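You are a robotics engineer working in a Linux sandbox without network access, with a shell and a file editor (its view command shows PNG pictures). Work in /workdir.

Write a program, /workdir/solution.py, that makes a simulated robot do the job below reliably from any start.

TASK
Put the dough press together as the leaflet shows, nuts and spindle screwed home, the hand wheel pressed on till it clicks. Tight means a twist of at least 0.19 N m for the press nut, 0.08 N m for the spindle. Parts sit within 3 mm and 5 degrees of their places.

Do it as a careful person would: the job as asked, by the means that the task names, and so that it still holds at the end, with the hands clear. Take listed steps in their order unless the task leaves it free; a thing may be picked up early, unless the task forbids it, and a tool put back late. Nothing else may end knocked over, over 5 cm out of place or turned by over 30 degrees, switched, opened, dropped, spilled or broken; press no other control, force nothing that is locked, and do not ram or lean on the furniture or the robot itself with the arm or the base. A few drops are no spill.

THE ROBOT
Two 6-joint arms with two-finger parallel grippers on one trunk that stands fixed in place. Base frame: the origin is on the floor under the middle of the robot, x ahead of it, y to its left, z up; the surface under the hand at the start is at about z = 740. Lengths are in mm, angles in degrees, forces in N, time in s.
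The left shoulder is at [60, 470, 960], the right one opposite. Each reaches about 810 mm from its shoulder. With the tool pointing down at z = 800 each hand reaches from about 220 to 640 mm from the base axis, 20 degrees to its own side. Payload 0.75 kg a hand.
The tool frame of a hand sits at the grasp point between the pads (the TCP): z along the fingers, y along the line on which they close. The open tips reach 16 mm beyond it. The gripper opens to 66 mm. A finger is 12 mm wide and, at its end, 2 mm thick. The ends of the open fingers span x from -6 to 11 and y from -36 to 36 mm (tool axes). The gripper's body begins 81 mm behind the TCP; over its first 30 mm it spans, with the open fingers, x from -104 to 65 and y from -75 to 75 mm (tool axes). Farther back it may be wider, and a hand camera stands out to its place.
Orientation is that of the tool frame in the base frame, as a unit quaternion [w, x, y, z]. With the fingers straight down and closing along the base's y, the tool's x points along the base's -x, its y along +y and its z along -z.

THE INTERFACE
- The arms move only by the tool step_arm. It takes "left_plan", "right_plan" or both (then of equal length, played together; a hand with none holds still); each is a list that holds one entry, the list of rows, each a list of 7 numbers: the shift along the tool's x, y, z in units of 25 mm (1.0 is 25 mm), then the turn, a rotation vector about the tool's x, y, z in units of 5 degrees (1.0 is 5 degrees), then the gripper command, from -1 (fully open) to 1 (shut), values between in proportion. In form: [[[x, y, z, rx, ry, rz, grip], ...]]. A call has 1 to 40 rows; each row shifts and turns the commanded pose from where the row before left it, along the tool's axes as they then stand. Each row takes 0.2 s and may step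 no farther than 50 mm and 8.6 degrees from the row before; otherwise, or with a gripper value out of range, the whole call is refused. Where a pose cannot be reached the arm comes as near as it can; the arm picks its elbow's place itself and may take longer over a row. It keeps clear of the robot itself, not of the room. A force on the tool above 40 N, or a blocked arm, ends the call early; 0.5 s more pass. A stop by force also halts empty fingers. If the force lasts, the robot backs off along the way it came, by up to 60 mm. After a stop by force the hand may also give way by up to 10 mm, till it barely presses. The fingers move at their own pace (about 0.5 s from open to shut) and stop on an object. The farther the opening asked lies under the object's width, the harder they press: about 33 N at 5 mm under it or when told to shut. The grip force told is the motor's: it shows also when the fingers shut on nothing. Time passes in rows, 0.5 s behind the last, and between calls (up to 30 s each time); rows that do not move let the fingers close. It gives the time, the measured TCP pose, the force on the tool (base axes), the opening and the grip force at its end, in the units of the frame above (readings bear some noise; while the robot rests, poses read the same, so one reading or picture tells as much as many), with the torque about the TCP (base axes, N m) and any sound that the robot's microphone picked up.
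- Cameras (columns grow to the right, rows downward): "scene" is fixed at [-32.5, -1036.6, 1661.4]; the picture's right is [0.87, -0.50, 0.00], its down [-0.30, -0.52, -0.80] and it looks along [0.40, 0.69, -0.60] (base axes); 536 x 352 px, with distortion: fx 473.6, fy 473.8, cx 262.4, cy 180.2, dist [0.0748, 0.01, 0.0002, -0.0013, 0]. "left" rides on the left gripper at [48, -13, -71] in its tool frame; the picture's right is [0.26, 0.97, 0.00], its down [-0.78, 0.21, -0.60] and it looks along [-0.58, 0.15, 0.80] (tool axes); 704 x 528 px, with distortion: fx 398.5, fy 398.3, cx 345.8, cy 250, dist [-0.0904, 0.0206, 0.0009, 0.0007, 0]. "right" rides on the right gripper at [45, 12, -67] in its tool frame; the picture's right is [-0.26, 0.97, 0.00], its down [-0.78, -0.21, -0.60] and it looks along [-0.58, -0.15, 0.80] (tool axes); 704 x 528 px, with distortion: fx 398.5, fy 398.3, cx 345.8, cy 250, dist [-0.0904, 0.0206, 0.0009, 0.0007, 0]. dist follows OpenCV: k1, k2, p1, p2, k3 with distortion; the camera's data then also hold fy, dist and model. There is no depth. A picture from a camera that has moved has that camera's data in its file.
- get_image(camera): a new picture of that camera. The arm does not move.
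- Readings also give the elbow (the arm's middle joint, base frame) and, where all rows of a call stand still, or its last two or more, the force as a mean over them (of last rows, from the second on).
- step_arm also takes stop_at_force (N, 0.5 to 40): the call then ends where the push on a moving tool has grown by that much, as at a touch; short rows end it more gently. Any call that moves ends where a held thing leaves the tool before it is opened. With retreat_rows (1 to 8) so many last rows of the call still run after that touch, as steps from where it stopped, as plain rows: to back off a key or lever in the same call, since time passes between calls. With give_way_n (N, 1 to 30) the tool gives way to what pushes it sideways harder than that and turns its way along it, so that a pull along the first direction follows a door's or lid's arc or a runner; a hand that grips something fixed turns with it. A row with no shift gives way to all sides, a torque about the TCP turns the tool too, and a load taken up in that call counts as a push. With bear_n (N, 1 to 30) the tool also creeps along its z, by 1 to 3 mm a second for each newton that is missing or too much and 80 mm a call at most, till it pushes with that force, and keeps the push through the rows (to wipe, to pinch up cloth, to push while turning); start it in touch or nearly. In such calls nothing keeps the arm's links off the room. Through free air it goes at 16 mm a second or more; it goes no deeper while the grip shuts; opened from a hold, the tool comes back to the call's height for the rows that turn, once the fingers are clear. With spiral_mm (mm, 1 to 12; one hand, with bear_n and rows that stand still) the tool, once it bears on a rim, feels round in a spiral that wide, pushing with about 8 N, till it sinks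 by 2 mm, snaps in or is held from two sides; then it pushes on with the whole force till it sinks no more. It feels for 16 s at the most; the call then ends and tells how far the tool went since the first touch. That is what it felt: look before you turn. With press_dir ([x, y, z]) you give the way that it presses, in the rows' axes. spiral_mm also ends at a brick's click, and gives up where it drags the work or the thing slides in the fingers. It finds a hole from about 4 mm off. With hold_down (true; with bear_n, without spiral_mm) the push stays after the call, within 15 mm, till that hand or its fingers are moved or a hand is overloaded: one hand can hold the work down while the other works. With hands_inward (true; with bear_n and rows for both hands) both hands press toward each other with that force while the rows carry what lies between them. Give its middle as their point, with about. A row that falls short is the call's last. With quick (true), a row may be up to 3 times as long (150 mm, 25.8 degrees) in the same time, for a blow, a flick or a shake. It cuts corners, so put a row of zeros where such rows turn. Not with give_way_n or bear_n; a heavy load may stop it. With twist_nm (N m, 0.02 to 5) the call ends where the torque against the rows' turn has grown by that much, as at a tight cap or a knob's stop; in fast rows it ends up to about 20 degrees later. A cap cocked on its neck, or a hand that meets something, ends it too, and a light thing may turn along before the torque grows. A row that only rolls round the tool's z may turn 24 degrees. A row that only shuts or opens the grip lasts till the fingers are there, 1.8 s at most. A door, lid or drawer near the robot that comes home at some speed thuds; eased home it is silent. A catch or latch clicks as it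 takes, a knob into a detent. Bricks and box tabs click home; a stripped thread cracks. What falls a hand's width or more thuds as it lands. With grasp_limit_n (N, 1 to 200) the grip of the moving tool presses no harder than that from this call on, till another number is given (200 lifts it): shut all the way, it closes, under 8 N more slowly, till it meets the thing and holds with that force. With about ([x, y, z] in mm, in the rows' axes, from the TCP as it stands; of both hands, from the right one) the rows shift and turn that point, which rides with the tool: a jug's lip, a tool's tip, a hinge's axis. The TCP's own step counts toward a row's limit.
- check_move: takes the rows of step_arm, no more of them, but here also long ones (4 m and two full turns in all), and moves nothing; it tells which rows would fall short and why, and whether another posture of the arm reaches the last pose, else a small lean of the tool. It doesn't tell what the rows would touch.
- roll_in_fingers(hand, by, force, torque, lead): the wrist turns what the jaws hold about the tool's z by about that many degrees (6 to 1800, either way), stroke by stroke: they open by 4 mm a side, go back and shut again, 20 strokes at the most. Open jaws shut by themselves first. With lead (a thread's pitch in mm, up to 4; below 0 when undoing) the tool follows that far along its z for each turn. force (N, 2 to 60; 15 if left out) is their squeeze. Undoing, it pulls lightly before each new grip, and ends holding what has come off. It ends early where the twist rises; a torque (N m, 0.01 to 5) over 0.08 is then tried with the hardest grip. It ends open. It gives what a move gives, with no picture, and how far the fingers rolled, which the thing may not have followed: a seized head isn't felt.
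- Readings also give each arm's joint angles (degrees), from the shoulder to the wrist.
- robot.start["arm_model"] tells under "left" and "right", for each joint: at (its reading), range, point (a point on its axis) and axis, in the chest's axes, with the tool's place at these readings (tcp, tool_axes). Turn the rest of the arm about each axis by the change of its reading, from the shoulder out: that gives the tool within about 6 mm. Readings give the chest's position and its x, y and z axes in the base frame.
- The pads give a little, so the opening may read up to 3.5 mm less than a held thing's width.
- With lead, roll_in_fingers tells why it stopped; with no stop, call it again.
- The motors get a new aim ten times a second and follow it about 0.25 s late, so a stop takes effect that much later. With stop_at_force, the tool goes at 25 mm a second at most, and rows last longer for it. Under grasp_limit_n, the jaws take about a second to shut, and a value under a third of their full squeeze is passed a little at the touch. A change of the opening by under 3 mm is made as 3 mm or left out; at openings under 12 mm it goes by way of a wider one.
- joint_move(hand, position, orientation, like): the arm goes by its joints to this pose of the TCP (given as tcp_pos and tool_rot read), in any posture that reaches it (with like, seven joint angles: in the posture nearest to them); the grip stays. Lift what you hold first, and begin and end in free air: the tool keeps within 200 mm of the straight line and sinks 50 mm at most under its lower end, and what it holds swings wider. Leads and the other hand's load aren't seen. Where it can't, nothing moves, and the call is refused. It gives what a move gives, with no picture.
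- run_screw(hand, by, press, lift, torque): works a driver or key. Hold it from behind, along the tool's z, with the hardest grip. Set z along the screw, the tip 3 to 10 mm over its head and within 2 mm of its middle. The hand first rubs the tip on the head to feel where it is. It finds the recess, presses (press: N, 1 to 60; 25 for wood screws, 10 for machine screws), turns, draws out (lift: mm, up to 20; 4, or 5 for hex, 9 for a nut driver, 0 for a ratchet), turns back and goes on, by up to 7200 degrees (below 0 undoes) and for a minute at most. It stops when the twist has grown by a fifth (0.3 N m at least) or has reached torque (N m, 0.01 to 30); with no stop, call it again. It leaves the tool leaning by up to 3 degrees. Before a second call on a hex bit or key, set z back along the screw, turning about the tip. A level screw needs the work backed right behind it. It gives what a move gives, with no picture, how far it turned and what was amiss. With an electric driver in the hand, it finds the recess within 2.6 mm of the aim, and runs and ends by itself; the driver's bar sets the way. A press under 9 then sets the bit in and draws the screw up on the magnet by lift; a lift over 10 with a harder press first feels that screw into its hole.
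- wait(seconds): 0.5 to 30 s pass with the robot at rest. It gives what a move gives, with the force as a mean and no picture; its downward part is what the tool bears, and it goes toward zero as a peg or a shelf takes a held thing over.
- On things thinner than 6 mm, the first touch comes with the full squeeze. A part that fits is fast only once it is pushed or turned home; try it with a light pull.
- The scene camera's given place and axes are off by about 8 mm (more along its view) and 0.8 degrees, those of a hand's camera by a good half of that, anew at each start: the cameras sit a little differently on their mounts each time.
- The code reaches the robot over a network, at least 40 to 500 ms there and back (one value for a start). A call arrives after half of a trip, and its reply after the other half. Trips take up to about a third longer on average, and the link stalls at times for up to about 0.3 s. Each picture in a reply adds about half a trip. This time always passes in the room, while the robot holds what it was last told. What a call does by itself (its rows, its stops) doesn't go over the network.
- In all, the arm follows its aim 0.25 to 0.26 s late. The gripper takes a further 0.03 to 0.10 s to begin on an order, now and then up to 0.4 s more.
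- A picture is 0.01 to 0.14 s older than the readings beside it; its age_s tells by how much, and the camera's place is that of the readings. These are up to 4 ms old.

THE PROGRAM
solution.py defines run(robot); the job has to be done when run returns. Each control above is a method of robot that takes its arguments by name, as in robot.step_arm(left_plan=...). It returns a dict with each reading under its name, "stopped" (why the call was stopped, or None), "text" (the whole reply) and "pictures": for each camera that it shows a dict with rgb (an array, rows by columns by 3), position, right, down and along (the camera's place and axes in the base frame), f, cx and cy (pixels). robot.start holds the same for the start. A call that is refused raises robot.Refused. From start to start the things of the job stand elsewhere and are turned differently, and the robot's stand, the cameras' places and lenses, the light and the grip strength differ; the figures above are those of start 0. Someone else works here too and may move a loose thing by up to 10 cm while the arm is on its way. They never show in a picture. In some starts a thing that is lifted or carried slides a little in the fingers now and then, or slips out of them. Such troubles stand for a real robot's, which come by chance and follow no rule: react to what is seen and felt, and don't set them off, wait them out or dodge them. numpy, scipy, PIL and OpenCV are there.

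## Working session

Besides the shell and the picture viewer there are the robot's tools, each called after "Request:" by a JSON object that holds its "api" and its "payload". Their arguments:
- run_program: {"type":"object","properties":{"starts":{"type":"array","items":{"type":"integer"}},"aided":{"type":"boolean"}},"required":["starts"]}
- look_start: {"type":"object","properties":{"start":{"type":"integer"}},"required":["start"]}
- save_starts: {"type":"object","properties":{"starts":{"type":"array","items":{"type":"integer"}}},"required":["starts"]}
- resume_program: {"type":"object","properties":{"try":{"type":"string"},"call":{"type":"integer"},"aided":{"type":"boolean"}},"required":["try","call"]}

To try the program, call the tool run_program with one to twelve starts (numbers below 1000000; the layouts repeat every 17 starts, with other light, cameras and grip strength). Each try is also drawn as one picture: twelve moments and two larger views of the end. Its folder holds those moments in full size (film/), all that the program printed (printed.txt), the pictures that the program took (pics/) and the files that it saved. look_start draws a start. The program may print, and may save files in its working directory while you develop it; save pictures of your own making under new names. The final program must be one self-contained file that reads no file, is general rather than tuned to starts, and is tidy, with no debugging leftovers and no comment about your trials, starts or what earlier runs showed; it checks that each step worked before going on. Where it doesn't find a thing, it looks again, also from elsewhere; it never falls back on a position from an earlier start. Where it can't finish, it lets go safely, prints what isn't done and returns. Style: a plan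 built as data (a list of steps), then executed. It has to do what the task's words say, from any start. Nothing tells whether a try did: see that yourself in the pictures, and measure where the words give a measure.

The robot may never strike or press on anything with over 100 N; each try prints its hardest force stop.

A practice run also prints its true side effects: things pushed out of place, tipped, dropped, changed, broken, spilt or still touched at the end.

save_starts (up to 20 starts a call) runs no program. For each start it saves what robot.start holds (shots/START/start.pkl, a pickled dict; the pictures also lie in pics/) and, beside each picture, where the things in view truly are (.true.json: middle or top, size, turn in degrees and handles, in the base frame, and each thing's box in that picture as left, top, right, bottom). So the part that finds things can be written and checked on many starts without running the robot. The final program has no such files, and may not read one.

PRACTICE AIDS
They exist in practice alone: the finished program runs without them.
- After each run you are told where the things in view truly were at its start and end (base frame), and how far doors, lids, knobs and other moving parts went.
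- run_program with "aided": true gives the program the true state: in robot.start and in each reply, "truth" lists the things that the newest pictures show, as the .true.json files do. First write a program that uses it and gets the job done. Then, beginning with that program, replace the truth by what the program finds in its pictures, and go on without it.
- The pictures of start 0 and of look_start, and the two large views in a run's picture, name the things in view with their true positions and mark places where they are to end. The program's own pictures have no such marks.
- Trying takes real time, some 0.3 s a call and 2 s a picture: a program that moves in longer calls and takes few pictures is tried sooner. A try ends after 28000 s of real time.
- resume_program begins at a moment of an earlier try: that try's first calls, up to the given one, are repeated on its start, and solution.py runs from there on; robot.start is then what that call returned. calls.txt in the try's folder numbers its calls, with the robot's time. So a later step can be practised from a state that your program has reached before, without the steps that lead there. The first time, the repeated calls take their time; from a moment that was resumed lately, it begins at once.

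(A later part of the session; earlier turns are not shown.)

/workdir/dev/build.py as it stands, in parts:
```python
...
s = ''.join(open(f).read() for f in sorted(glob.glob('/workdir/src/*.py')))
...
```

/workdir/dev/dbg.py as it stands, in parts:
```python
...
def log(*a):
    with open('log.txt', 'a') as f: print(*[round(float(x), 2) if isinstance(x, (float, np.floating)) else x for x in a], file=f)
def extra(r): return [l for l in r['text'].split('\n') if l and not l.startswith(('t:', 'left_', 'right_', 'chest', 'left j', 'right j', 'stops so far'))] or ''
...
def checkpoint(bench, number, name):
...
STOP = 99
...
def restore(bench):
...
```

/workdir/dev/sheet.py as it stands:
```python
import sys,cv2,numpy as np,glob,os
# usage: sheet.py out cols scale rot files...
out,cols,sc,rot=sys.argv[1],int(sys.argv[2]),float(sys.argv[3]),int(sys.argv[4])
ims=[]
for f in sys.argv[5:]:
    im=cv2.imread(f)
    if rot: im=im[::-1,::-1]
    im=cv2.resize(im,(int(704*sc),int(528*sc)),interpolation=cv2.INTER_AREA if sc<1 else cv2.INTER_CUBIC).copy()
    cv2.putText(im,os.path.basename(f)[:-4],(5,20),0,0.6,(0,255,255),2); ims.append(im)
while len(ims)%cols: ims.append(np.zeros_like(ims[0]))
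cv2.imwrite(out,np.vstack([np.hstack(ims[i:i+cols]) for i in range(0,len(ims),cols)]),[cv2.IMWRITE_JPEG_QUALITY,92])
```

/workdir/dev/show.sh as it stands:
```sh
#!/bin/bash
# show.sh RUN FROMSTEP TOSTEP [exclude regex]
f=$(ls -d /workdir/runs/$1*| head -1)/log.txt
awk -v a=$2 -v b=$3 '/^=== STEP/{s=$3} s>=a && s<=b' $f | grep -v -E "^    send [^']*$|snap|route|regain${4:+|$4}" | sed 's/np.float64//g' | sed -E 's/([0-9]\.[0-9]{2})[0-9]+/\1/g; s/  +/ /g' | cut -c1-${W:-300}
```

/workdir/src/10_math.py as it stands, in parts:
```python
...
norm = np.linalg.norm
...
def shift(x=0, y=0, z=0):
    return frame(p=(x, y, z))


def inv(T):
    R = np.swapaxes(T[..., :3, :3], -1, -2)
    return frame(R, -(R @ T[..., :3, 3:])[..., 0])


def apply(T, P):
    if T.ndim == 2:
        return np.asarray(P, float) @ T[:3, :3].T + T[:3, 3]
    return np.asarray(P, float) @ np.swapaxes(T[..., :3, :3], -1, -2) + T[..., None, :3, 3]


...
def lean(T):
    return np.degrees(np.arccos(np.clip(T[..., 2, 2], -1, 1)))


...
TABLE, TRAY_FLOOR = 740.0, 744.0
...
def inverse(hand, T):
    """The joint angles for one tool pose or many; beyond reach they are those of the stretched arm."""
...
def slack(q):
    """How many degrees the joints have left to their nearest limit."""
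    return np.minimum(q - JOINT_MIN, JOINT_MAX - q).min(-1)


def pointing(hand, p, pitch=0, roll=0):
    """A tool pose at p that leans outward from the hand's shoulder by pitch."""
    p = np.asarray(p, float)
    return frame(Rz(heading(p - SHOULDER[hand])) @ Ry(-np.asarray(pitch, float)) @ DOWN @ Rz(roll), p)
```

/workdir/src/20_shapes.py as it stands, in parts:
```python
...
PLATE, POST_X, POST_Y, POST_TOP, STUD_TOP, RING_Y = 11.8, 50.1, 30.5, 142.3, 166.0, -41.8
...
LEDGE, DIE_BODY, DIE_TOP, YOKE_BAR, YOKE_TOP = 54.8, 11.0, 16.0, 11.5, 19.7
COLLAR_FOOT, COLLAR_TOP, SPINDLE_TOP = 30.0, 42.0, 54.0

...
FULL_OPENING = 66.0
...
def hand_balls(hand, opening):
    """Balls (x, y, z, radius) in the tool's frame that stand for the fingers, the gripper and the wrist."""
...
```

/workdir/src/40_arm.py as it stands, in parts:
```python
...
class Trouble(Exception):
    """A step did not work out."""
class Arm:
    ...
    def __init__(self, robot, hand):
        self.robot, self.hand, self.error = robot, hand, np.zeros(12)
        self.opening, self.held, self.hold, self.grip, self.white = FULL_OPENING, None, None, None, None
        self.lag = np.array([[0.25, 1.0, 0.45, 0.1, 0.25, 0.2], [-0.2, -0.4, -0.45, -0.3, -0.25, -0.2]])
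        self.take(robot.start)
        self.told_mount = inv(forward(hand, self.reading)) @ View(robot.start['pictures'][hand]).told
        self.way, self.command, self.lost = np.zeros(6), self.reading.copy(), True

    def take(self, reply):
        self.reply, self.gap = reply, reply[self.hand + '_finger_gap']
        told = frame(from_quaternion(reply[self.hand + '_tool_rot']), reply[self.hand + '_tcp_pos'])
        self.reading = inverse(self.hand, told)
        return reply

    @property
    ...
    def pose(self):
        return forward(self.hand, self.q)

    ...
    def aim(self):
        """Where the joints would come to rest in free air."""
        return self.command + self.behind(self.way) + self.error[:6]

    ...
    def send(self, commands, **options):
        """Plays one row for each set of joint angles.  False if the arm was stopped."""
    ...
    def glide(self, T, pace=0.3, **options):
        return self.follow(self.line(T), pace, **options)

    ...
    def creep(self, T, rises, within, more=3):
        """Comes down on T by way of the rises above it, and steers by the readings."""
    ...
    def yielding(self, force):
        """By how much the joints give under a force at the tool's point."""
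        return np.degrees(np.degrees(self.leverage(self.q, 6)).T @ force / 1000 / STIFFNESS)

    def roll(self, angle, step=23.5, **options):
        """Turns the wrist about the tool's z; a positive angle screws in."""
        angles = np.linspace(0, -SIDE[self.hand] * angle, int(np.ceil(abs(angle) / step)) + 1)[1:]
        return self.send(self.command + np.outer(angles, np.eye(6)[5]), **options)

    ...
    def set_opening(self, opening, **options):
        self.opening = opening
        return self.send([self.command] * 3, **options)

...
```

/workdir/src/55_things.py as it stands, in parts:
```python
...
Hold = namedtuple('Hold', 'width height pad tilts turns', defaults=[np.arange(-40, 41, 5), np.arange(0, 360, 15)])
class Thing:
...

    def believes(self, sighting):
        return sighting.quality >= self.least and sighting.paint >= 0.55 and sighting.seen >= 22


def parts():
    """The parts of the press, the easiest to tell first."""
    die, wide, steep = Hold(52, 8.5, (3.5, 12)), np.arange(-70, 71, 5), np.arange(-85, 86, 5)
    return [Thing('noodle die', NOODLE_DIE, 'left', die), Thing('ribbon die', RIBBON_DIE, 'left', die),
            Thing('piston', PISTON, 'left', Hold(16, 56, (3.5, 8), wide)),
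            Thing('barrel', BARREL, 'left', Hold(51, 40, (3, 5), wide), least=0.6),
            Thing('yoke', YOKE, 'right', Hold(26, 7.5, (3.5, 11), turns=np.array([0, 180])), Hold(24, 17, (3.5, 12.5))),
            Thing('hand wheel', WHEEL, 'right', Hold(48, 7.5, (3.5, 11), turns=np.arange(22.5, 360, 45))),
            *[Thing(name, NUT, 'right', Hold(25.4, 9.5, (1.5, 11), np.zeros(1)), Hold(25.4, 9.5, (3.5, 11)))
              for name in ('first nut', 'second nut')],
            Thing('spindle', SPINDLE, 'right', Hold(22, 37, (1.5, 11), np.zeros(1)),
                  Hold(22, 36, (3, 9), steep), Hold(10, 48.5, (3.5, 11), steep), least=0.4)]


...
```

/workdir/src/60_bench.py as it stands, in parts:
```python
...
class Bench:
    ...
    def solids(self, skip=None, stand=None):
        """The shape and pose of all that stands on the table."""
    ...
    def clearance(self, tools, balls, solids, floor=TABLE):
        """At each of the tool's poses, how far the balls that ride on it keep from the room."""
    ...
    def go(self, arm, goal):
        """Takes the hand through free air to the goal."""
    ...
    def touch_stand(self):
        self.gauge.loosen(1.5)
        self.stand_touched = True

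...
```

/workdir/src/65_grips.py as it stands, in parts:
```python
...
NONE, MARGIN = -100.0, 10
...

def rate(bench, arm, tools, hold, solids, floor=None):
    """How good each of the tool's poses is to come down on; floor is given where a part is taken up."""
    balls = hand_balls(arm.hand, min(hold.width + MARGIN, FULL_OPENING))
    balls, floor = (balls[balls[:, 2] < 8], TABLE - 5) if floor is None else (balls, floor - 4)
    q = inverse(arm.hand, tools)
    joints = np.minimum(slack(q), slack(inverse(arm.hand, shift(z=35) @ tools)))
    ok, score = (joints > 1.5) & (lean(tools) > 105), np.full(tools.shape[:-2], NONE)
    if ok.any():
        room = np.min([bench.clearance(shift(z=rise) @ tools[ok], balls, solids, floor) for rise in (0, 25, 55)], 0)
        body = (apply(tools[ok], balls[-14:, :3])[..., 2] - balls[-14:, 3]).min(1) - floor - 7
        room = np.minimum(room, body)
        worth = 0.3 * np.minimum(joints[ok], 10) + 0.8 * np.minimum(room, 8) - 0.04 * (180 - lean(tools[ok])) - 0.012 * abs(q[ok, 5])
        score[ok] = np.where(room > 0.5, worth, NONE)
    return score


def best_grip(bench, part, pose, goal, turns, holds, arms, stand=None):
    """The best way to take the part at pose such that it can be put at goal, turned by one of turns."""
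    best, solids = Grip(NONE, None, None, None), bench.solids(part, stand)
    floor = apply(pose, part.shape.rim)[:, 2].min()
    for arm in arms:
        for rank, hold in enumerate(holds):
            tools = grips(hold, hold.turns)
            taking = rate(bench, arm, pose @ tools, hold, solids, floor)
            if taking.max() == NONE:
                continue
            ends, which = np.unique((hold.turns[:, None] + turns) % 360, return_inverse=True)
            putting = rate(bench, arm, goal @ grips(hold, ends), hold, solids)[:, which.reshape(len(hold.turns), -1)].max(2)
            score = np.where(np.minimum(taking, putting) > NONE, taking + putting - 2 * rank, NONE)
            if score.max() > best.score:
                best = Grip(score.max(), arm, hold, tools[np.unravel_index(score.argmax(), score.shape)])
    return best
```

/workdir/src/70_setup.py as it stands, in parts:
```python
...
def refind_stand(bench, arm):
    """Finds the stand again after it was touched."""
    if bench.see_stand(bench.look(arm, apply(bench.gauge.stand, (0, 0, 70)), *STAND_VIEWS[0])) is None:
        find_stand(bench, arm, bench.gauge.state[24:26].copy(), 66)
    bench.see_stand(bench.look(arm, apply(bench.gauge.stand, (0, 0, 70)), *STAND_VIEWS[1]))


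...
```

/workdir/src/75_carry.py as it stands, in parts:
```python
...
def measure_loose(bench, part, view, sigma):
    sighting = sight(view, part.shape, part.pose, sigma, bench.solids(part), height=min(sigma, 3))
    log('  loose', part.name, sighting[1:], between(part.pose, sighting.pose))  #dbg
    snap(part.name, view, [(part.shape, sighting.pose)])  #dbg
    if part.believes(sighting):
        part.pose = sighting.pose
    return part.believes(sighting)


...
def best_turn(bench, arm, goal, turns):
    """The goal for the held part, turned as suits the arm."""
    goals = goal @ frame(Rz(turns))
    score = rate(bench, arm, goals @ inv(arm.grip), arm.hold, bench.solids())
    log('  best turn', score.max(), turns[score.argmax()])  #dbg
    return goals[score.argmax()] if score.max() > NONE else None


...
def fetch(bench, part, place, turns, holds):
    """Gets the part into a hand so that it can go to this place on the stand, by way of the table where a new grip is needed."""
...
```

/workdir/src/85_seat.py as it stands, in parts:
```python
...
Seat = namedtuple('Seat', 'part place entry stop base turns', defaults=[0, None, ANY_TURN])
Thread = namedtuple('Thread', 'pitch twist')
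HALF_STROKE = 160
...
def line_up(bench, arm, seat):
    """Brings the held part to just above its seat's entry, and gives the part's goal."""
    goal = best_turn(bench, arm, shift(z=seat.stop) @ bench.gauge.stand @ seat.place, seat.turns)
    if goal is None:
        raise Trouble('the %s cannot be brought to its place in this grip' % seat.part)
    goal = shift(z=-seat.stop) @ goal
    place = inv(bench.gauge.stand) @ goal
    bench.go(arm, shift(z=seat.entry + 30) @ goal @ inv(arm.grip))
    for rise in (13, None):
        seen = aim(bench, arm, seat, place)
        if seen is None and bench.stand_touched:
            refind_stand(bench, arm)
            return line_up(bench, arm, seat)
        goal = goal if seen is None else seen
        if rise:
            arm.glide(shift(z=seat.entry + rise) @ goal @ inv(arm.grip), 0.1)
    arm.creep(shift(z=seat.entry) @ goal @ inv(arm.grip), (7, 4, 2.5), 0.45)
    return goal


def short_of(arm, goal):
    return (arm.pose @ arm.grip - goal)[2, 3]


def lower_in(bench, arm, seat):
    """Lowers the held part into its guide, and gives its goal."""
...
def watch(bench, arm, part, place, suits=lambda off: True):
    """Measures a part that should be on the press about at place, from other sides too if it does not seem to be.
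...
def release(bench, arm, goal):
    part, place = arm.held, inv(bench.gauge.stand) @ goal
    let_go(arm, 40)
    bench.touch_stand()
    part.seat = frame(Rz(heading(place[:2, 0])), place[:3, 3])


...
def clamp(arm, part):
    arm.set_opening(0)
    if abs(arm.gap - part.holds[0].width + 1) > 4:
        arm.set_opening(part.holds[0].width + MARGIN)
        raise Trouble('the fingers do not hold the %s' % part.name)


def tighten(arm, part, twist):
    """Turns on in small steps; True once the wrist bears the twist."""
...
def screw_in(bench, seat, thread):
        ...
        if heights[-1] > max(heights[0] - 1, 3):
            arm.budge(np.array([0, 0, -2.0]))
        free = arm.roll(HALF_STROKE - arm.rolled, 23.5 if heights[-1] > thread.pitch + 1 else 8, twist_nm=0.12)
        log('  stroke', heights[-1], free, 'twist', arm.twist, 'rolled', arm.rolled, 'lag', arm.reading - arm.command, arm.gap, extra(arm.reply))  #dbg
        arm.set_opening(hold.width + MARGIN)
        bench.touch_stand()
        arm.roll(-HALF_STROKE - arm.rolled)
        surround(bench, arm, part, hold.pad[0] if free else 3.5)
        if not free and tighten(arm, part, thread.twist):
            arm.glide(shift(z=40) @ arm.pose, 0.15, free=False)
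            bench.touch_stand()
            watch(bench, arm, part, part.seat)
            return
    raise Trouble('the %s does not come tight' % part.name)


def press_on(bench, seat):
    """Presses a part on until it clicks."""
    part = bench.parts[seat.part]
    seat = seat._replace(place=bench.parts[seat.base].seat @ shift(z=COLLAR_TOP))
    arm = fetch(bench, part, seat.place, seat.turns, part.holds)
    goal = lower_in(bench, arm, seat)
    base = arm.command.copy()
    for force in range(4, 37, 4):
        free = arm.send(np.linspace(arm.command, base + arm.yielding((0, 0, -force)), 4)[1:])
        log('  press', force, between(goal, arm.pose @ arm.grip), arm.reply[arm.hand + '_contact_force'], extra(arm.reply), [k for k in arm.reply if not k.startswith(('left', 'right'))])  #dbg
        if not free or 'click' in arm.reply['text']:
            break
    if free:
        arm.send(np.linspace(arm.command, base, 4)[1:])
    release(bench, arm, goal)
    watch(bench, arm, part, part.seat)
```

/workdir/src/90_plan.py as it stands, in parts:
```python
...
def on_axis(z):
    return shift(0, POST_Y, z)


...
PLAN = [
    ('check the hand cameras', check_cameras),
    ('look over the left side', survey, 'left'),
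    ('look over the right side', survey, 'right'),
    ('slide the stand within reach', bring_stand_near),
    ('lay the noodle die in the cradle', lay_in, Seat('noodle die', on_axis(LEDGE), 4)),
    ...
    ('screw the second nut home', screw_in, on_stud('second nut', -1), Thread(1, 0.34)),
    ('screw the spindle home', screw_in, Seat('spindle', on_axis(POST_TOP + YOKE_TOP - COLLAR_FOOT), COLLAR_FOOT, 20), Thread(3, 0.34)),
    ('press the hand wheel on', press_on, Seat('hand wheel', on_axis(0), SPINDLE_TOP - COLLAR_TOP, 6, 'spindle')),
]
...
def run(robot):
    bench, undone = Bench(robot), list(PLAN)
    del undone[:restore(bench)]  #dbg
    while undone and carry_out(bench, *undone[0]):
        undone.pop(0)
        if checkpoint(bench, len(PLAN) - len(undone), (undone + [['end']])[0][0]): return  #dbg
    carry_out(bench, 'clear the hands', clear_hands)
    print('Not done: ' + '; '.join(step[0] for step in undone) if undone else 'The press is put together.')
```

Request:
{"api": "resume_program", "payload": {"try": "014_start14", "call": 380, "aided": true}}

```text
start 14: the program ran to its end; ended at 1053 s after 146 calls; force stops 0; side effects: none; picture: runs/016_start14/film.png
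truly, at the start (base frame, mm): press stand middle [438.0, 4.0, 823.0], turned 109.0 degrees; ribbon die middle [531.0, 311.0, 752.0], turned 63.0 degrees; noodle die middle [406.0, 183.0, 752.0], turned -43.0 degrees; press barrel middle [495.0, 174.0, 773.0], turned 153.0 degrees; piston middle [389.0, 279.0, 776.0], turned -76.0 degrees; yoke middle [587.0, -276.0, 754.0], turned 95.0 degrees; press nut middle [310.0, -201.0, 747.0], turned -153.0 degrees; press nut middle [434.0, -134.0, 747.0], turned 112.0 degrees; spindle middle [416.0, -371.0, 754.0], turned 93.0 degrees; hand wheel middle [499.0, -370.0, 752.0], turned 7.0 degrees; barrel tray middle [499.0, 272.0, 747.0], turned -77.0 degrees; yoke tray middle [510.0, -290.0, 752.0], turned -90.0 degrees
truly, at the end (base frame, mm): press stand middle [350.0, -17.0, 823.0], turned 159.0 degrees; noodle die middle [339.0, -45.0, 803.0], turned -31.0 degrees; press barrel middle [339.0, -45.0, 835.0], turned 135.0 degrees; piston middle [339.0, -44.0, 843.0], turned -112.0 degrees; yoke middle [339.0, -45.0, 892.0], turned 159.0 degrees; press nut middle [292.0, -28.0, 901.0], turned -145.0 degrees; press nut middle [386.0, -63.0, 901.0], turned 70.0 degrees; hand wheel middle [339.0, -45.0, 926.0], turned 19.0 degrees; teal t-shirt middle [466.0, 545.0, 775.0], its own corners (two of the hem, then the upper outer ends) [[532.0, 541.0, 741.0], [474.0, 540.0, 741.0], [432.0, 639.0, 741.0], [521.0, 467.0, 746.0]], the middle of its top edge [379.0, 546.0, 748.0], 19% lying open; barrel tray middle [498.0, 272.0, 747.0], turned -77.0 degrees; blue tea towel middle [490.0, -627.0, 761.0], its own corners [[480.0, -572.0, 741.0], [561.0, -721.0, 741.0], [509.0, -717.0, 757.0], [394.0, -517.0, 741.0]], 23%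 lying open; yoke tray middle [510.0, -290.0, 752.0], turned -90.0 degrees; orange dish cloth middle [235.0, -721.0, 752.0], its own corners [[193.0, -702.0, 741.0], [155.0, -744.0, 740.0], [328.0, -819.0, 741.0], [309.0, -644.0, 741.0]], 46% lying open
Trying to screw the spindle home: the spindle cannot be brought to its place in this grip
The press is put together.
```

```bash
cd /workdir; W=210 dev/show.sh 016_start14 0 13 'creep|truth|centre' | sed -E 's/\(|\)//g' | cut -c1-190
```

```text
 fetch spindle 13.88 'right', 22, 74.99, array[ 12., 28., 113., 8., 38., -85.]
 loose spindle 0.56, 0.63, 1.20, 100.05 [ -0.74 -0.76 -2.82 -13.32 0.05 2.35]
 fetch spindle 13.72 'right', 22, 74.99, array[ 13., 29., 110., 8., 41., -98.]
 loose spindle 0.57, 0.59, 1.17, 102.16 [-0.73 -0.26 0. -0.06 0.03 0.01]
 loose spindle 0.54, 0.54, 1.04, 101.86 [-0.48 0.07 0.18 -0.08 0.04 0.01]
 find spindle [[434.0, -335.0, 748.0], 0.55, 0.88, 1.42, 67.55, [451.0, -402.0, 748.0], 0.45, 0.73, 1.15, 58.34, [510.0, -546.0, 747.0], 0.31, 0.82, 0.98, 40.93]
 fetch spindle 13.75 'right', 22, 74.99, array[ 12., 30., 110., 8., 40., -95.]
 loose spindle 0.60, 0.58, 1.18, 102.38 [-1.69 -3.6 -0.54 -2.97 0.02 0.52]
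 loose spindle 0.55, 0.56, 1.04, 101.87 [-0.63 0.05 -0.28 0.12 0.04 -0.02]
 closed spindle 20.9 33.2 [ 0.57 0.03 -0.81 -0.02 0.1 0.08]
 held spindle 0.55 84.0 [-0.52 0.4 -0.77 0.39 0.01 -0.05]
 best turn -100.0 0
TROUBLE the spindle cannot be brought to its place in this grip
 best turn -100.0 0
 best turn 6.91 345
 held spindle 0.53 81.0 [ 0.22 -0.26 -0.11 -0.4 -0.04 0.05]
 set down [ 1.4 -1.68 3.25 0.22 -0.57 0.18]
 loose spindle 0.35, 0.88, 0.96, 103.35 [ 1.57 4.54 5.4 0.32 0.08 -0.06]
 find spindle [[377.0, -303.0, 747.0], 0.33, 0.9, 1.1, 47.09, [414.0, -458.0, 747.0], 0.51, 0.81, 1.06, 69.41, [377.0, -316.0, 748.0], 0.26, 0.79, 1.0, 52.91]
 fetch spindle 14.9 'right', 22, 40.0, array[ 2., 55., 70., 0., 95., 1.]
 loose spindle 0.62, 0.88, 1.27, 93.94 [ 2.31 -2.13 2.38 2.44 0.14 -0.43]
 loose spindle 0.60, 0.77, 1.16, 99.28 [-0.47 0.04 0.07 0.26 0.11 -0.04]
 closed spindle 20.5 32.9 [ 0.65 0.07 -0.82 -0.18 -1.23 0.33]
 held spindle 0.52 81.1 [-0.43 -0.07 -0.14 -0.1 0.21 0.04]
 best turn 7.08 240
 held spindle 0.59 81.12 [-0.02 0.04 -0.16 0.24 -0.13 -0.09]
 stand right 0 0.31 36.0 [ 0.9 -1.02 -0.11 -0.06 -0.07 0.15]
 stand right 4 0.68 36.0 [-0.24 0.97 -0.67 0.05 -0.05 3.21]
 stand right 12 0.2 138.21 [-38.43 -7.7 0.31 -0.02 0.04 10.02]
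 stand right 0 0.41 186.2 [-3.35 -0.63 0.23 -0.11 0.31 -0.14]
 stand right 4 0.65 207.19 [-0.51 -0.9 -0.05 -0.14 -0.15 3.63]
 stand right 0 0.58 234.22 [ 0.07 0.05 -0.1 0.15 -0.06 -0.3 ]
 best turn 7.2 270
 held spindle 0.55 82.11 [-0.09 -0.35 -0.01 -0.35 0.1 0.12]
 stand right 0 0.11 8.0 [-0.33 0.18 -0.01 0.01 0.02 -0.03]
 stand right 4 0.13 22.0 [-2.34 -3.94 0.27 -0.03 0.01 0.32]
 stand right 12 0.16 121.0 [ -5.36 -33.17 0.24 -0.03 0. -1.74]
 held spindle 0.55 81.11 [-0.3 -0. 0.06 0.01 0.2 -0. ]
 stand right 0 0.62 29.0 [-0.51 2.98 -1.01 0.18 0.03 -0.29]
 stand right 4 0.72 34.0 [-0.33 3.08 -0.14 0.03 -0. -1.01]
 stand right 12 0.23 51.87 [-2.83 -4.74 -0.19 0.01 -0.02 1.37]
 sunk 30.0 [ 2.12 0.19 29.21 -0.22 -0.15 -0.56] [-1.7, -3.6, 9.6]
 sunk 30.0 [ 4.26 -0.03 29.27 -0.42 -0.88 -0.67] [-1.9, -3.6, 14.0]
 send 3 882.5 lag [ 0.33 0.49 0.49 1.01 -0.73 -0.76] ['the right tool went since the first touch: [-0.5, -1.0, -12.1]', 'stopped in row 3 right hand: it sank and bears again, or is held from
 felt 30.0 [ 2.59 0.14 16.81 -0.24 -0.3 -0.68] [-2.5, -1.9, -1.7] ['the right tool went since the first touch: [-0.5, -1.0, -12.1]', 'stopped in row 3 right hand: it sank and bears again, or
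 stand right 0 0.64 215.13 [ 0.33 -0.31 0.14 0.2 -0.2 0.18]
 watch spindle 0.70, 0.50, 1.16, 77.34 [ 0.15 0.08 -0.96 -0.98 0.29 0. ] z 147.85 tcp [ -0.39 29.96 240.1 ]
 stroke 15.85 True twist 0.02 rolled 160.0 lag [-0.18 0.65 -0.04 -0.1 0.38 -0.47] 20.7 
 stand right 0 0.68 173.4 [ 0.73 0.74 0.45 0.13 -0.18 -0.02]
 watch spindle 0.52, 0.62, 1.04, 74.0 [-0.25 -0.3 -1.52 -1.05 0.65 0. ] z 146.33 tcp [ 0.55 30.82 192.16]
 stroke 14.32 True twist 0.04 rolled 160.0 lag [-0.22 1.29 0.27 0.08 -0.04 -0.66] 21.1 
 stand right 0 0.67 161.68 [ 0.19 0.11 0.5 0.11 -0.12 -0.23]
 watch spindle 0.52, 0.61, 1.04, 74.0 [-0.1 -0.1 -2.95 -0.97 0.45 0. ] z 143.37 tcp [ 0.16 32.21 190.32]
 stroke 11.37 True twist 0.06 rolled 160.0 lag [-0.22 1.4 0.3 0.01 -0.02 -0.56] 20.5 
 stand right 0 0.68 156.71 [-0.02 -0.07 0.45 0.09 -0.09 -0.09]
 watch spindle 0.52, 0.59, 1.05, 74.0 [ 0.03 -0. -3.01 -1.11 0.54 0. ] z 140.37 tcp [ 0.2 32.48 189.55]
 stroke 8.36 True twist 0.07 rolled 160.0 lag [-0.28 1.42 0.4 -0.04 0.1 -0.77] 20.9 
 stand right 0 0.74 137.85 [-0.97 1.64 0.45 0.06 -0.09 -0.97]
 watch spindle 0.50, 0.61, 1.09, 74.0 [-0.2 -0.19 -2.22 -0.94 0.5 0. ] z 138.15 tcp [ 1.23 31.34 188.5 ]
 send 14 965.6 lag [ 0.15 1.15 0.26 -0.04 1.17 -137.25] ['stopped in row 10 right hand: the torque grew by the amount asked; the commanded pose is now the measured one']
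 stroke 6.14 False twist -0.16 rolled 22.75 lag [0. 0. 0. 0. 0. 0.] 19.3 ['stopped in row 10 right hand: the torque grew by the amount asked; the commanded pose is now the measured one']
 stand right 0 0.73 158.59 [-0.1 0.14 0.46 -0.01 -0.06 -0.24]
 watch spindle 0.55, 0.58, 1.12, 74.0 [-0.07 -0.16 -1.44 -0.97 0.39 0. ] z 136.71 tcp [ 0.06 30.94 187.41]
 tighten twist 0.23 rolled -156.84 lag [-0.27 0.29 -0.12 0.06 -1.32 -2.5 ] 20.9 
 tighten twist 0.18 rolled -155.34 lag [-0.26 0.4 -0.3 0.03 -1.12 -2.66] 20.9 
 tighten twist 0.19 rolled -153.84 lag [-0.25 0.37 -0.24 0.01 -1.19 -2.84] 20.9 
 tighten twist 0.17 rolled -152.34 lag [-0.27 0.41 -0.31 0.08 -1.09 -2.8 ] 20.9 
 tighten twist 0.18 rolled -150.84 lag [-0.25 0.44 -0.34 0.07 -1.11 -2.73] 20.9 
 tighten twist 0.35 rolled -149.34 lag [-0.2 0.45 -0.35 -0.07 -1.09 -3.58] 20.9 
 stand right 0 0.68 197.62 [-0.35 -0.37 0.02 0.04 -0.02 0.09]
 watch spindle 0.70, 0.48, 1.16, 78.33 [-0.1 -0.02 -0.49 -0.57 0.66 0. ] z 136.22 tcp [ -0.6 27.01 229.93]
=== STEP 12 press the hand wheel on t 984.1 cpu 16.15 calls 490
 fetch hand wheel 17.02 'right', 48, 0.0, array[ 14., 40., 90., -0., 50., -35.]
 loose hand wheel 0.67, 0.83, 1.40, 160.0 [-2. -0.59 3.67 -0.01 0.01 -0.18]
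 loose hand wheel 0.64, 0.82, 1.39, 158.0 [ 0.21 0.05 0.4 -0.05 0.1 0.07]
 closed hand wheel 49.0 33.1 [-0.08 -1.15 0.75 -0.09 0.27 0.56]
 held hand wheel 0.56 144.0 [-0.07 -0.15 0.53 -0.23 0.14 -0.53]
 best turn 9.31 240
 held hand wheel 0.59 145.0 [-0.16 -0.09 0.15 -0.24 0.33 -0.13]
 stand right 0 0.58 156.24 [ 0.46 1.51 -0.04 0.15 -0.06 -0.15]
 base spindle 0, 0.0, -0.14, 0 [-0.1 0.06 -0. -0.09 0.2 -0.17]
 held hand wheel 0.58 144.0 [-0.06 0.01 0.06 -0.03 0.09 0.15]
 stand right 0 0.57 144.98 [ 0.54 1.51 -0.14 0.09 -0.11 -0.07]
 base spindle 0, 0.0, 0.0, 0 [ 0.2 -0.08 -0. -0.06 0.09 -0.17]
 sunk 12.0 [ 0.58 0.5 10.25 0.36 -0.2 -0.21] [6.6, 11.3, 5.2]
 sunk 12.0 [ 0.15 0.4 3.99 0.45 -0.34 -0.23] [4.1, 8.0, 2.8]
 stand right 0 0.62 142.52 [ 0.54 1.05 -0.14 0.12 -0.07 -0.05]
 watch hand wheel 0.67, 0.80, 1.41, 157.0 [ 0.83 0.27 -0.11 -0.44 0.31 -1.61] z 178.52 tcp [ -2.15 29.04 237.38]
=== STEP 13 end t 1048.7 cpu 19.89 calls 525
```

```bash
cd /workdir; R=$(ls -d runs/016_start14*); grep "  press" $R/log.txt | cut -c1-200; ls $R | grep jpg | tr '\n' ' '; python dev/sheet.py /tmp/a.png 3 0.7 0 $(ls $R/*aim.jpg | head -4) $(ls $R/*watch.jpg | sed -n '1p;7p') && echo ok
```

```text
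  press 4 [-0.33  0.19  1.3   0.39 -0.67 -0.46] [5.6, 10.2, 6.9]  ['stopped', 'text', 't', 'chest position', 'chest axes', 'truth', 'pictures']
  press 8 [-0.39  0.12  1.3   0.39 -0.67 -0.46] [2.2, 1.9, 6.8]  ['stopped', 'text', 't', 'chest position', 'chest axes', 'truth', 'pictures']
  press 12 [-0.53  0.11  1.5   0.39 -0.67 -0.46] [-0.3, -0.8, 8.5]  ['stopped', 'text', 't', 'chest position', 'chest axes', 'truth', 'pictures']
  press 16 [-0.6   0.03  1.3   0.39 -0.67 -0.46] [6.2, 12.8, 17.2]  ['stopped', 'text', 't', 'chest position', 'chest axes', 'truth', 'pictures']
  press 20 [-0.62 -0.03  1.33  0.15 -0.73 -0.4 ] [-2.3, -3.1, 15.2]  ['stopped', 'text', 't', 'chest position', 'chest axes', 'truth', 'pictures']
  press 24 [-0.63  0.21  0.03  0.14 -0.75  0.1 ] [8.1, 12.2, 25.3] ['heard: snap'] ['stopped', 'text', 't', 'chest position', 'chest axes', 'heard', 'truth', 'pictures']
  press 28 [-0.44  0.29 -0.67  0.15 -0.66  0.35] [-3.6, -5.4, 21.5]  ['stopped', 'text', 't', 'chest position', 'chest axes', 'truth', 'pictures']
  press 32 [-0.57  0.14 -0.67  0.16 -0.65  0.19] [3.2, 5.6, 29.7]  ['stopped', 'text', 't', 'chest position', 'chest axes', 'truth', 'pictures']
  press 36 [-0.5   0.05 -0.61  0.03 -0.73  0.1 ] [-1.2, -1.9, 29.7]  ['stopped', 'text', 't', 'chest position', 'chest axes', 'truth', 'pictures']
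s001_spindle.jpg s002_spindle.jpg s003_spindle.jpg s004_spindle.jpg s005_spindle.jpg s006_held.jpg s007_spindle.jpg s008_spindle.jpg s009_spindle.jpg s010_held.jpg s011_aim.jpg s012_aim.jpg s013_aim.jpg s014_watch.jpg s015_watch.jpg s016_watch.jpg s017_watch.jpg s018_watch.jpg s019_watch.jpg s020_watch.jpg s021_hand_wheel.jpg s022_hand_wheel.jpg s023_held.jpg s024_aim.jpg s025_aim.jpg s026_watch.jpg ok
```

View /tmp/a.png

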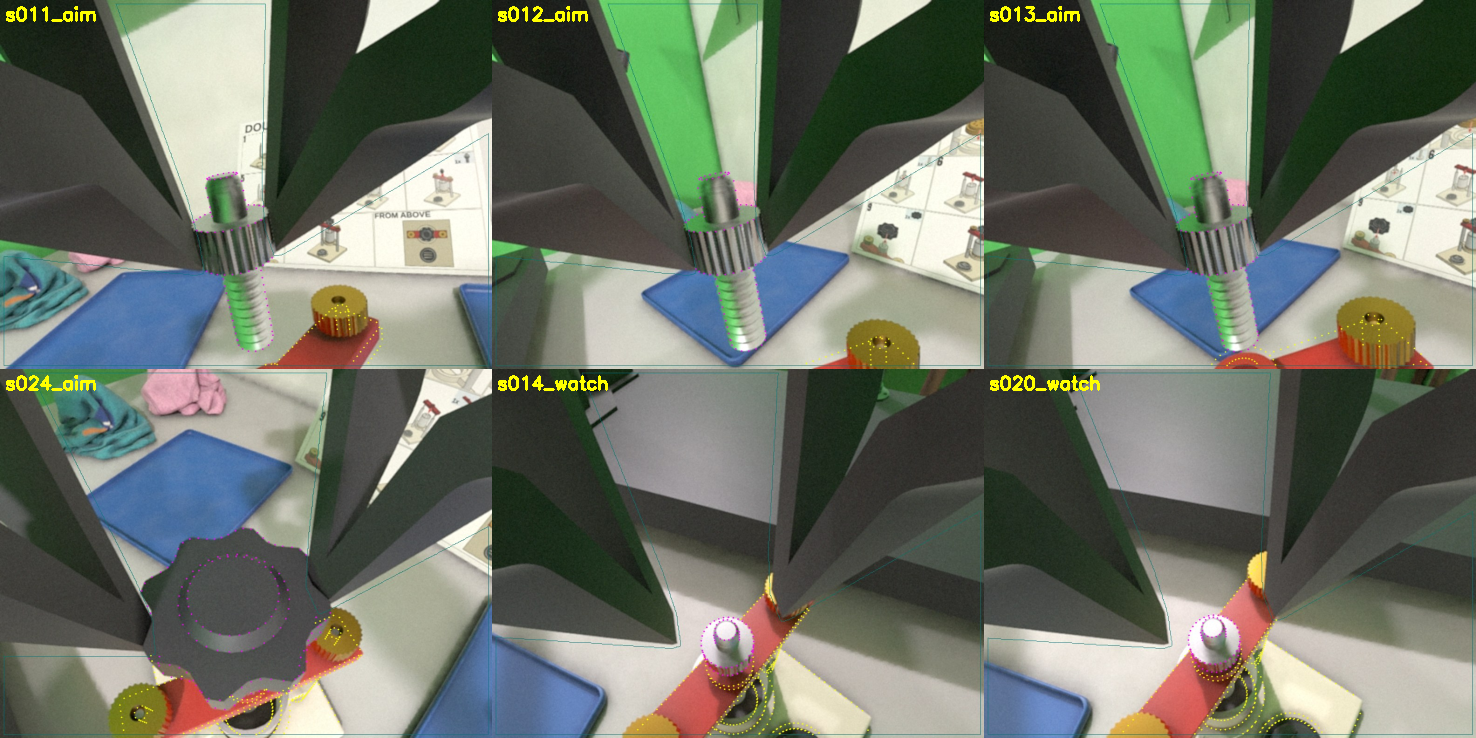

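```bash
cd /workdir
cat > dev/ed.py <<'E'
def sub(f, a, b, n=1):
    p = '/workdir/src/' + f; s = open(p).read()
    assert s.count(a) >= 1, (f, a)
    open(p, 'w').write(s.replace(a, b) if n == 0 else s.replace(a, b, n))
def cut(f, a, b, new):
    p = '/workdir/src/' + f; s = open(p).read()
    i = s.index(a); j = len(s) if b is None else s.index(b, i)
    open(p, 'w').write(s[:i] + new + s[j:])
E
cd dev; python - <<'E'
from ed import *
sub('55_things.py', "die, wide, steep = Hold(52, 8.5, (3.5, 12)), np.arange(-70, 71, 5), np.arange(-85, 86, 5)", "die, wide = Hold(52, 8.5, (3.5, 12)), np.arange(-70, 71, 5)")
sub('55_things.py', "steep", "wide", 0)
sub('55_things.py', "def believes(self, sighting):\n        return sighting.quality >= self.least and sighting.paint >= 0.55", "def believes(self, sighting, paint=0.55):\n        return sighting.quality >= self.least and sighting.paint >= paint")
sub('75_carry.py', "    if part.believes(sighting):\n        part.pose = sighting.pose\n    return part.believes(sighting)", "    if part.believes(sighting, 0.35):\n        part.pose = sighting.pose\n    return part.pose is sighting.pose")
cut('65_grips.py', "def rate(", "def best_grip", '''def rate(bench, arm, tools, hold, solids, floor=None, spare=1):
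    """How good each of the tool's poses is to come down on; floor is given where a part is taken up."""
    balls = hand_balls(arm.hand, min(hold.width + MARGIN, FULL_OPENING))
    balls, floor = (balls[balls[:, 2] < 8], TABLE - 5) if floor is None else (balls, floor - 4)
    q = inverse(arm.hand, tools)
    joints = np.minimum(slack(q), slack(inverse(arm.hand, shift(z=35) @ tools)))
    ok, score = (joints > 3 * spare - 1.5) & (lean(tools) > 97 + 10 * spare), np.full(tools.shape[:-2], NONE)
    if ok.any():
        room = np.min([bench.clearance(shift(z=rise) @ tools[ok], balls, solids, floor) for rise in (0, 25, 55)], 0)
        body = (apply(tools[ok], balls[-14:, :3])[..., 2] - balls[-14:, 3]).min(1) - floor - 7
        room = np.minimum(room, body)
        worth = 0.3 * np.minimum(joints[ok], 10) + 0.8 * np.minimum(room, 8) - 0.04 * (180 - lean(tools[ok])) - 0.012 * abs(q[ok, 5])
        score[ok] = np.where(room > 2 * spare - 1.5, worth, NONE)
    return score


''')
sub('75_carry.py', "arm.hold, bench.solids())", "arm.hold, bench.solids(), spare=0)")
sub('40_arm.py', "self.opening, self.held, self.hold, self.grip, self.white = FULL_OPENING, None, None, None, None", "self.opening, self.held, self.hold, self.grip, self.clicks = FULL_OPENING, None, None, None, 0")
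sub('40_arm.py', "        self.reading = inverse(self.hand, told)\n        return reply", "        self.reading = inverse(self.hand, told)\n        self.clicks += any(sound in str(reply.get('heard')) for sound in ('click', 'snap'))\n        return reply")
sub('40_arm.py', "    def roll(self", '''    def press(self, most):
        """Bears down harder and harder until something clicks."""
        rest, clicks = self.command.copy(), self.clicks
        for force in range(8, most + 1, 4):
            if not self.send(np.linspace(self.command, rest + self.yielding((0, 0, -force)), 4)[1:]):
                return
            log('  press', force, self.pose[:3, 3], self.reply[self.hand + '_contact_force'], extra(self.reply))  #dbg
            if self.clicks > clicks:
                break
        self.send(np.linspace(self.command, rest, 4)[1:])

    def roll(self''')
cut('85_seat.py', "    bench.go(arm, shift(z=seat.entry + 30)", "def short_of", '''    sight_line = (goal @ inv(arm.grip) @ arm.mount)[:3, 2]
    back = -sight_line[:2] / norm(sight_line[:2]) * (sight_line[2] > -0.6)

    def hover(rise, behind):
        return shift(*back * behind, seat.entry + rise) @ goal @ inv(arm.grip)

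    bench.go(arm, hover(30, 80))
    for behind in (40, 0):
        seen = aim(bench, arm, seat, place)
        if seen is None and bench.stand_touched:
            refind_stand(bench, arm)
            return line_up(bench, arm, seat)
        goal = goal if seen is None else seen
        if behind or back.any():
            arm.glide(hover(14, behind), 0.1)
    arm.creep(hover(0, 0), (7, 4, 2.5), 0.45)
    return goal


''')
cut('85_seat.py', "        if not free and tighten(", None, '''        if not free and tighten(arm, part, thread.twist):
            if (part.seat - seat.place)[2, 3] < 3:
                arm.glide(shift(z=40) @ arm.pose, 0.15, free=False)
                bench.touch_stand()
                watch(bench, arm, part, seat.place, seated)
                part.seat = seat.place
                return
            arm.roll(-arm.rolled)
            clamp(arm, part)
            arm.roll(-HALF_STROKE)
    raise Trouble('the %s does not come tight' % part.name)


def press_on(bench, seat):
    """Presses a part on until it clicks: in the fingers, or with their tips if it is on already."""
    part, arm = bench.parts[seat.part], bench.arms['right']
    clicks = sum(one.clicks for one in bench.arms.values())
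    if part.seat is None:
        arm = fetch(bench, part, seat.place, seat.turns, part.holds)
        goal = lower_in(bench, arm, seat)
        arm.press(32)
        release(bench, arm, goal)
    else:
        arm.opening = 0
        tips = pointing(arm.hand, apply(bench.gauge.stand @ part.seat, (0, 0, part.shape.height))) @ shift(-3.7, 0, -15.5)
        bench.go(arm, shift(z=25) @ tips)
        arm.creep(tips, (12, 4, -1), 1.5)
        arm.press(36)
        arm.glide(shift(z=40) @ arm.pose, 0.15, free=False)
        arm.set_opening(FULL_OPENING)
    watch(bench, arm, part, part.seat, lambda off: norm(off[:2]) < 3)
    if sum(one.clicks for one in bench.arms.values()) == clicks:
        raise Trouble('the %s has not clicked' % part.name)
''')
sub('90_plan.py', "Seat('spindle', on_axis(POST_TOP + YOKE_TOP - COLLAR_FOOT), COLLAR_FOOT, 20), Thread(3, 0.34))", "Seat('spindle', on_axis(SPINDLE_FOOT), POST_TOP + YOKE_TOP - SPINDLE_FOOT, 14), Thread(3, 0.24))")
sub('90_plan.py', "Seat('hand wheel', on_axis(0), SPINDLE_TOP - COLLAR_TOP, 6, 'spindle')", "Seat('hand wheel', on_axis(SPINDLE_FOOT + COLLAR_TOP), SPINDLE_TOP - COLLAR_TOP, 3)")
sub('20_shapes.py', "COLLAR_FOOT, COLLAR_TOP, SPINDLE_TOP = 30.0, 42.0, 54.0", "SPINDLE_FOOT, COLLAR_FOOT, COLLAR_TOP, SPINDLE_TOP = 135.7, 30.0, 42.0, 54.0")
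sub('90_plan.py', "    del undone[:restore(bench)]  #dbg\n", "    del undone[:restore(bench)]  #dbg\n    checkpoint(bench, len(PLAN) - len(undone), undone[0][0])  #dbg\n")
E
cd ..; python dev/build.py
```

```text
1960 lines
```

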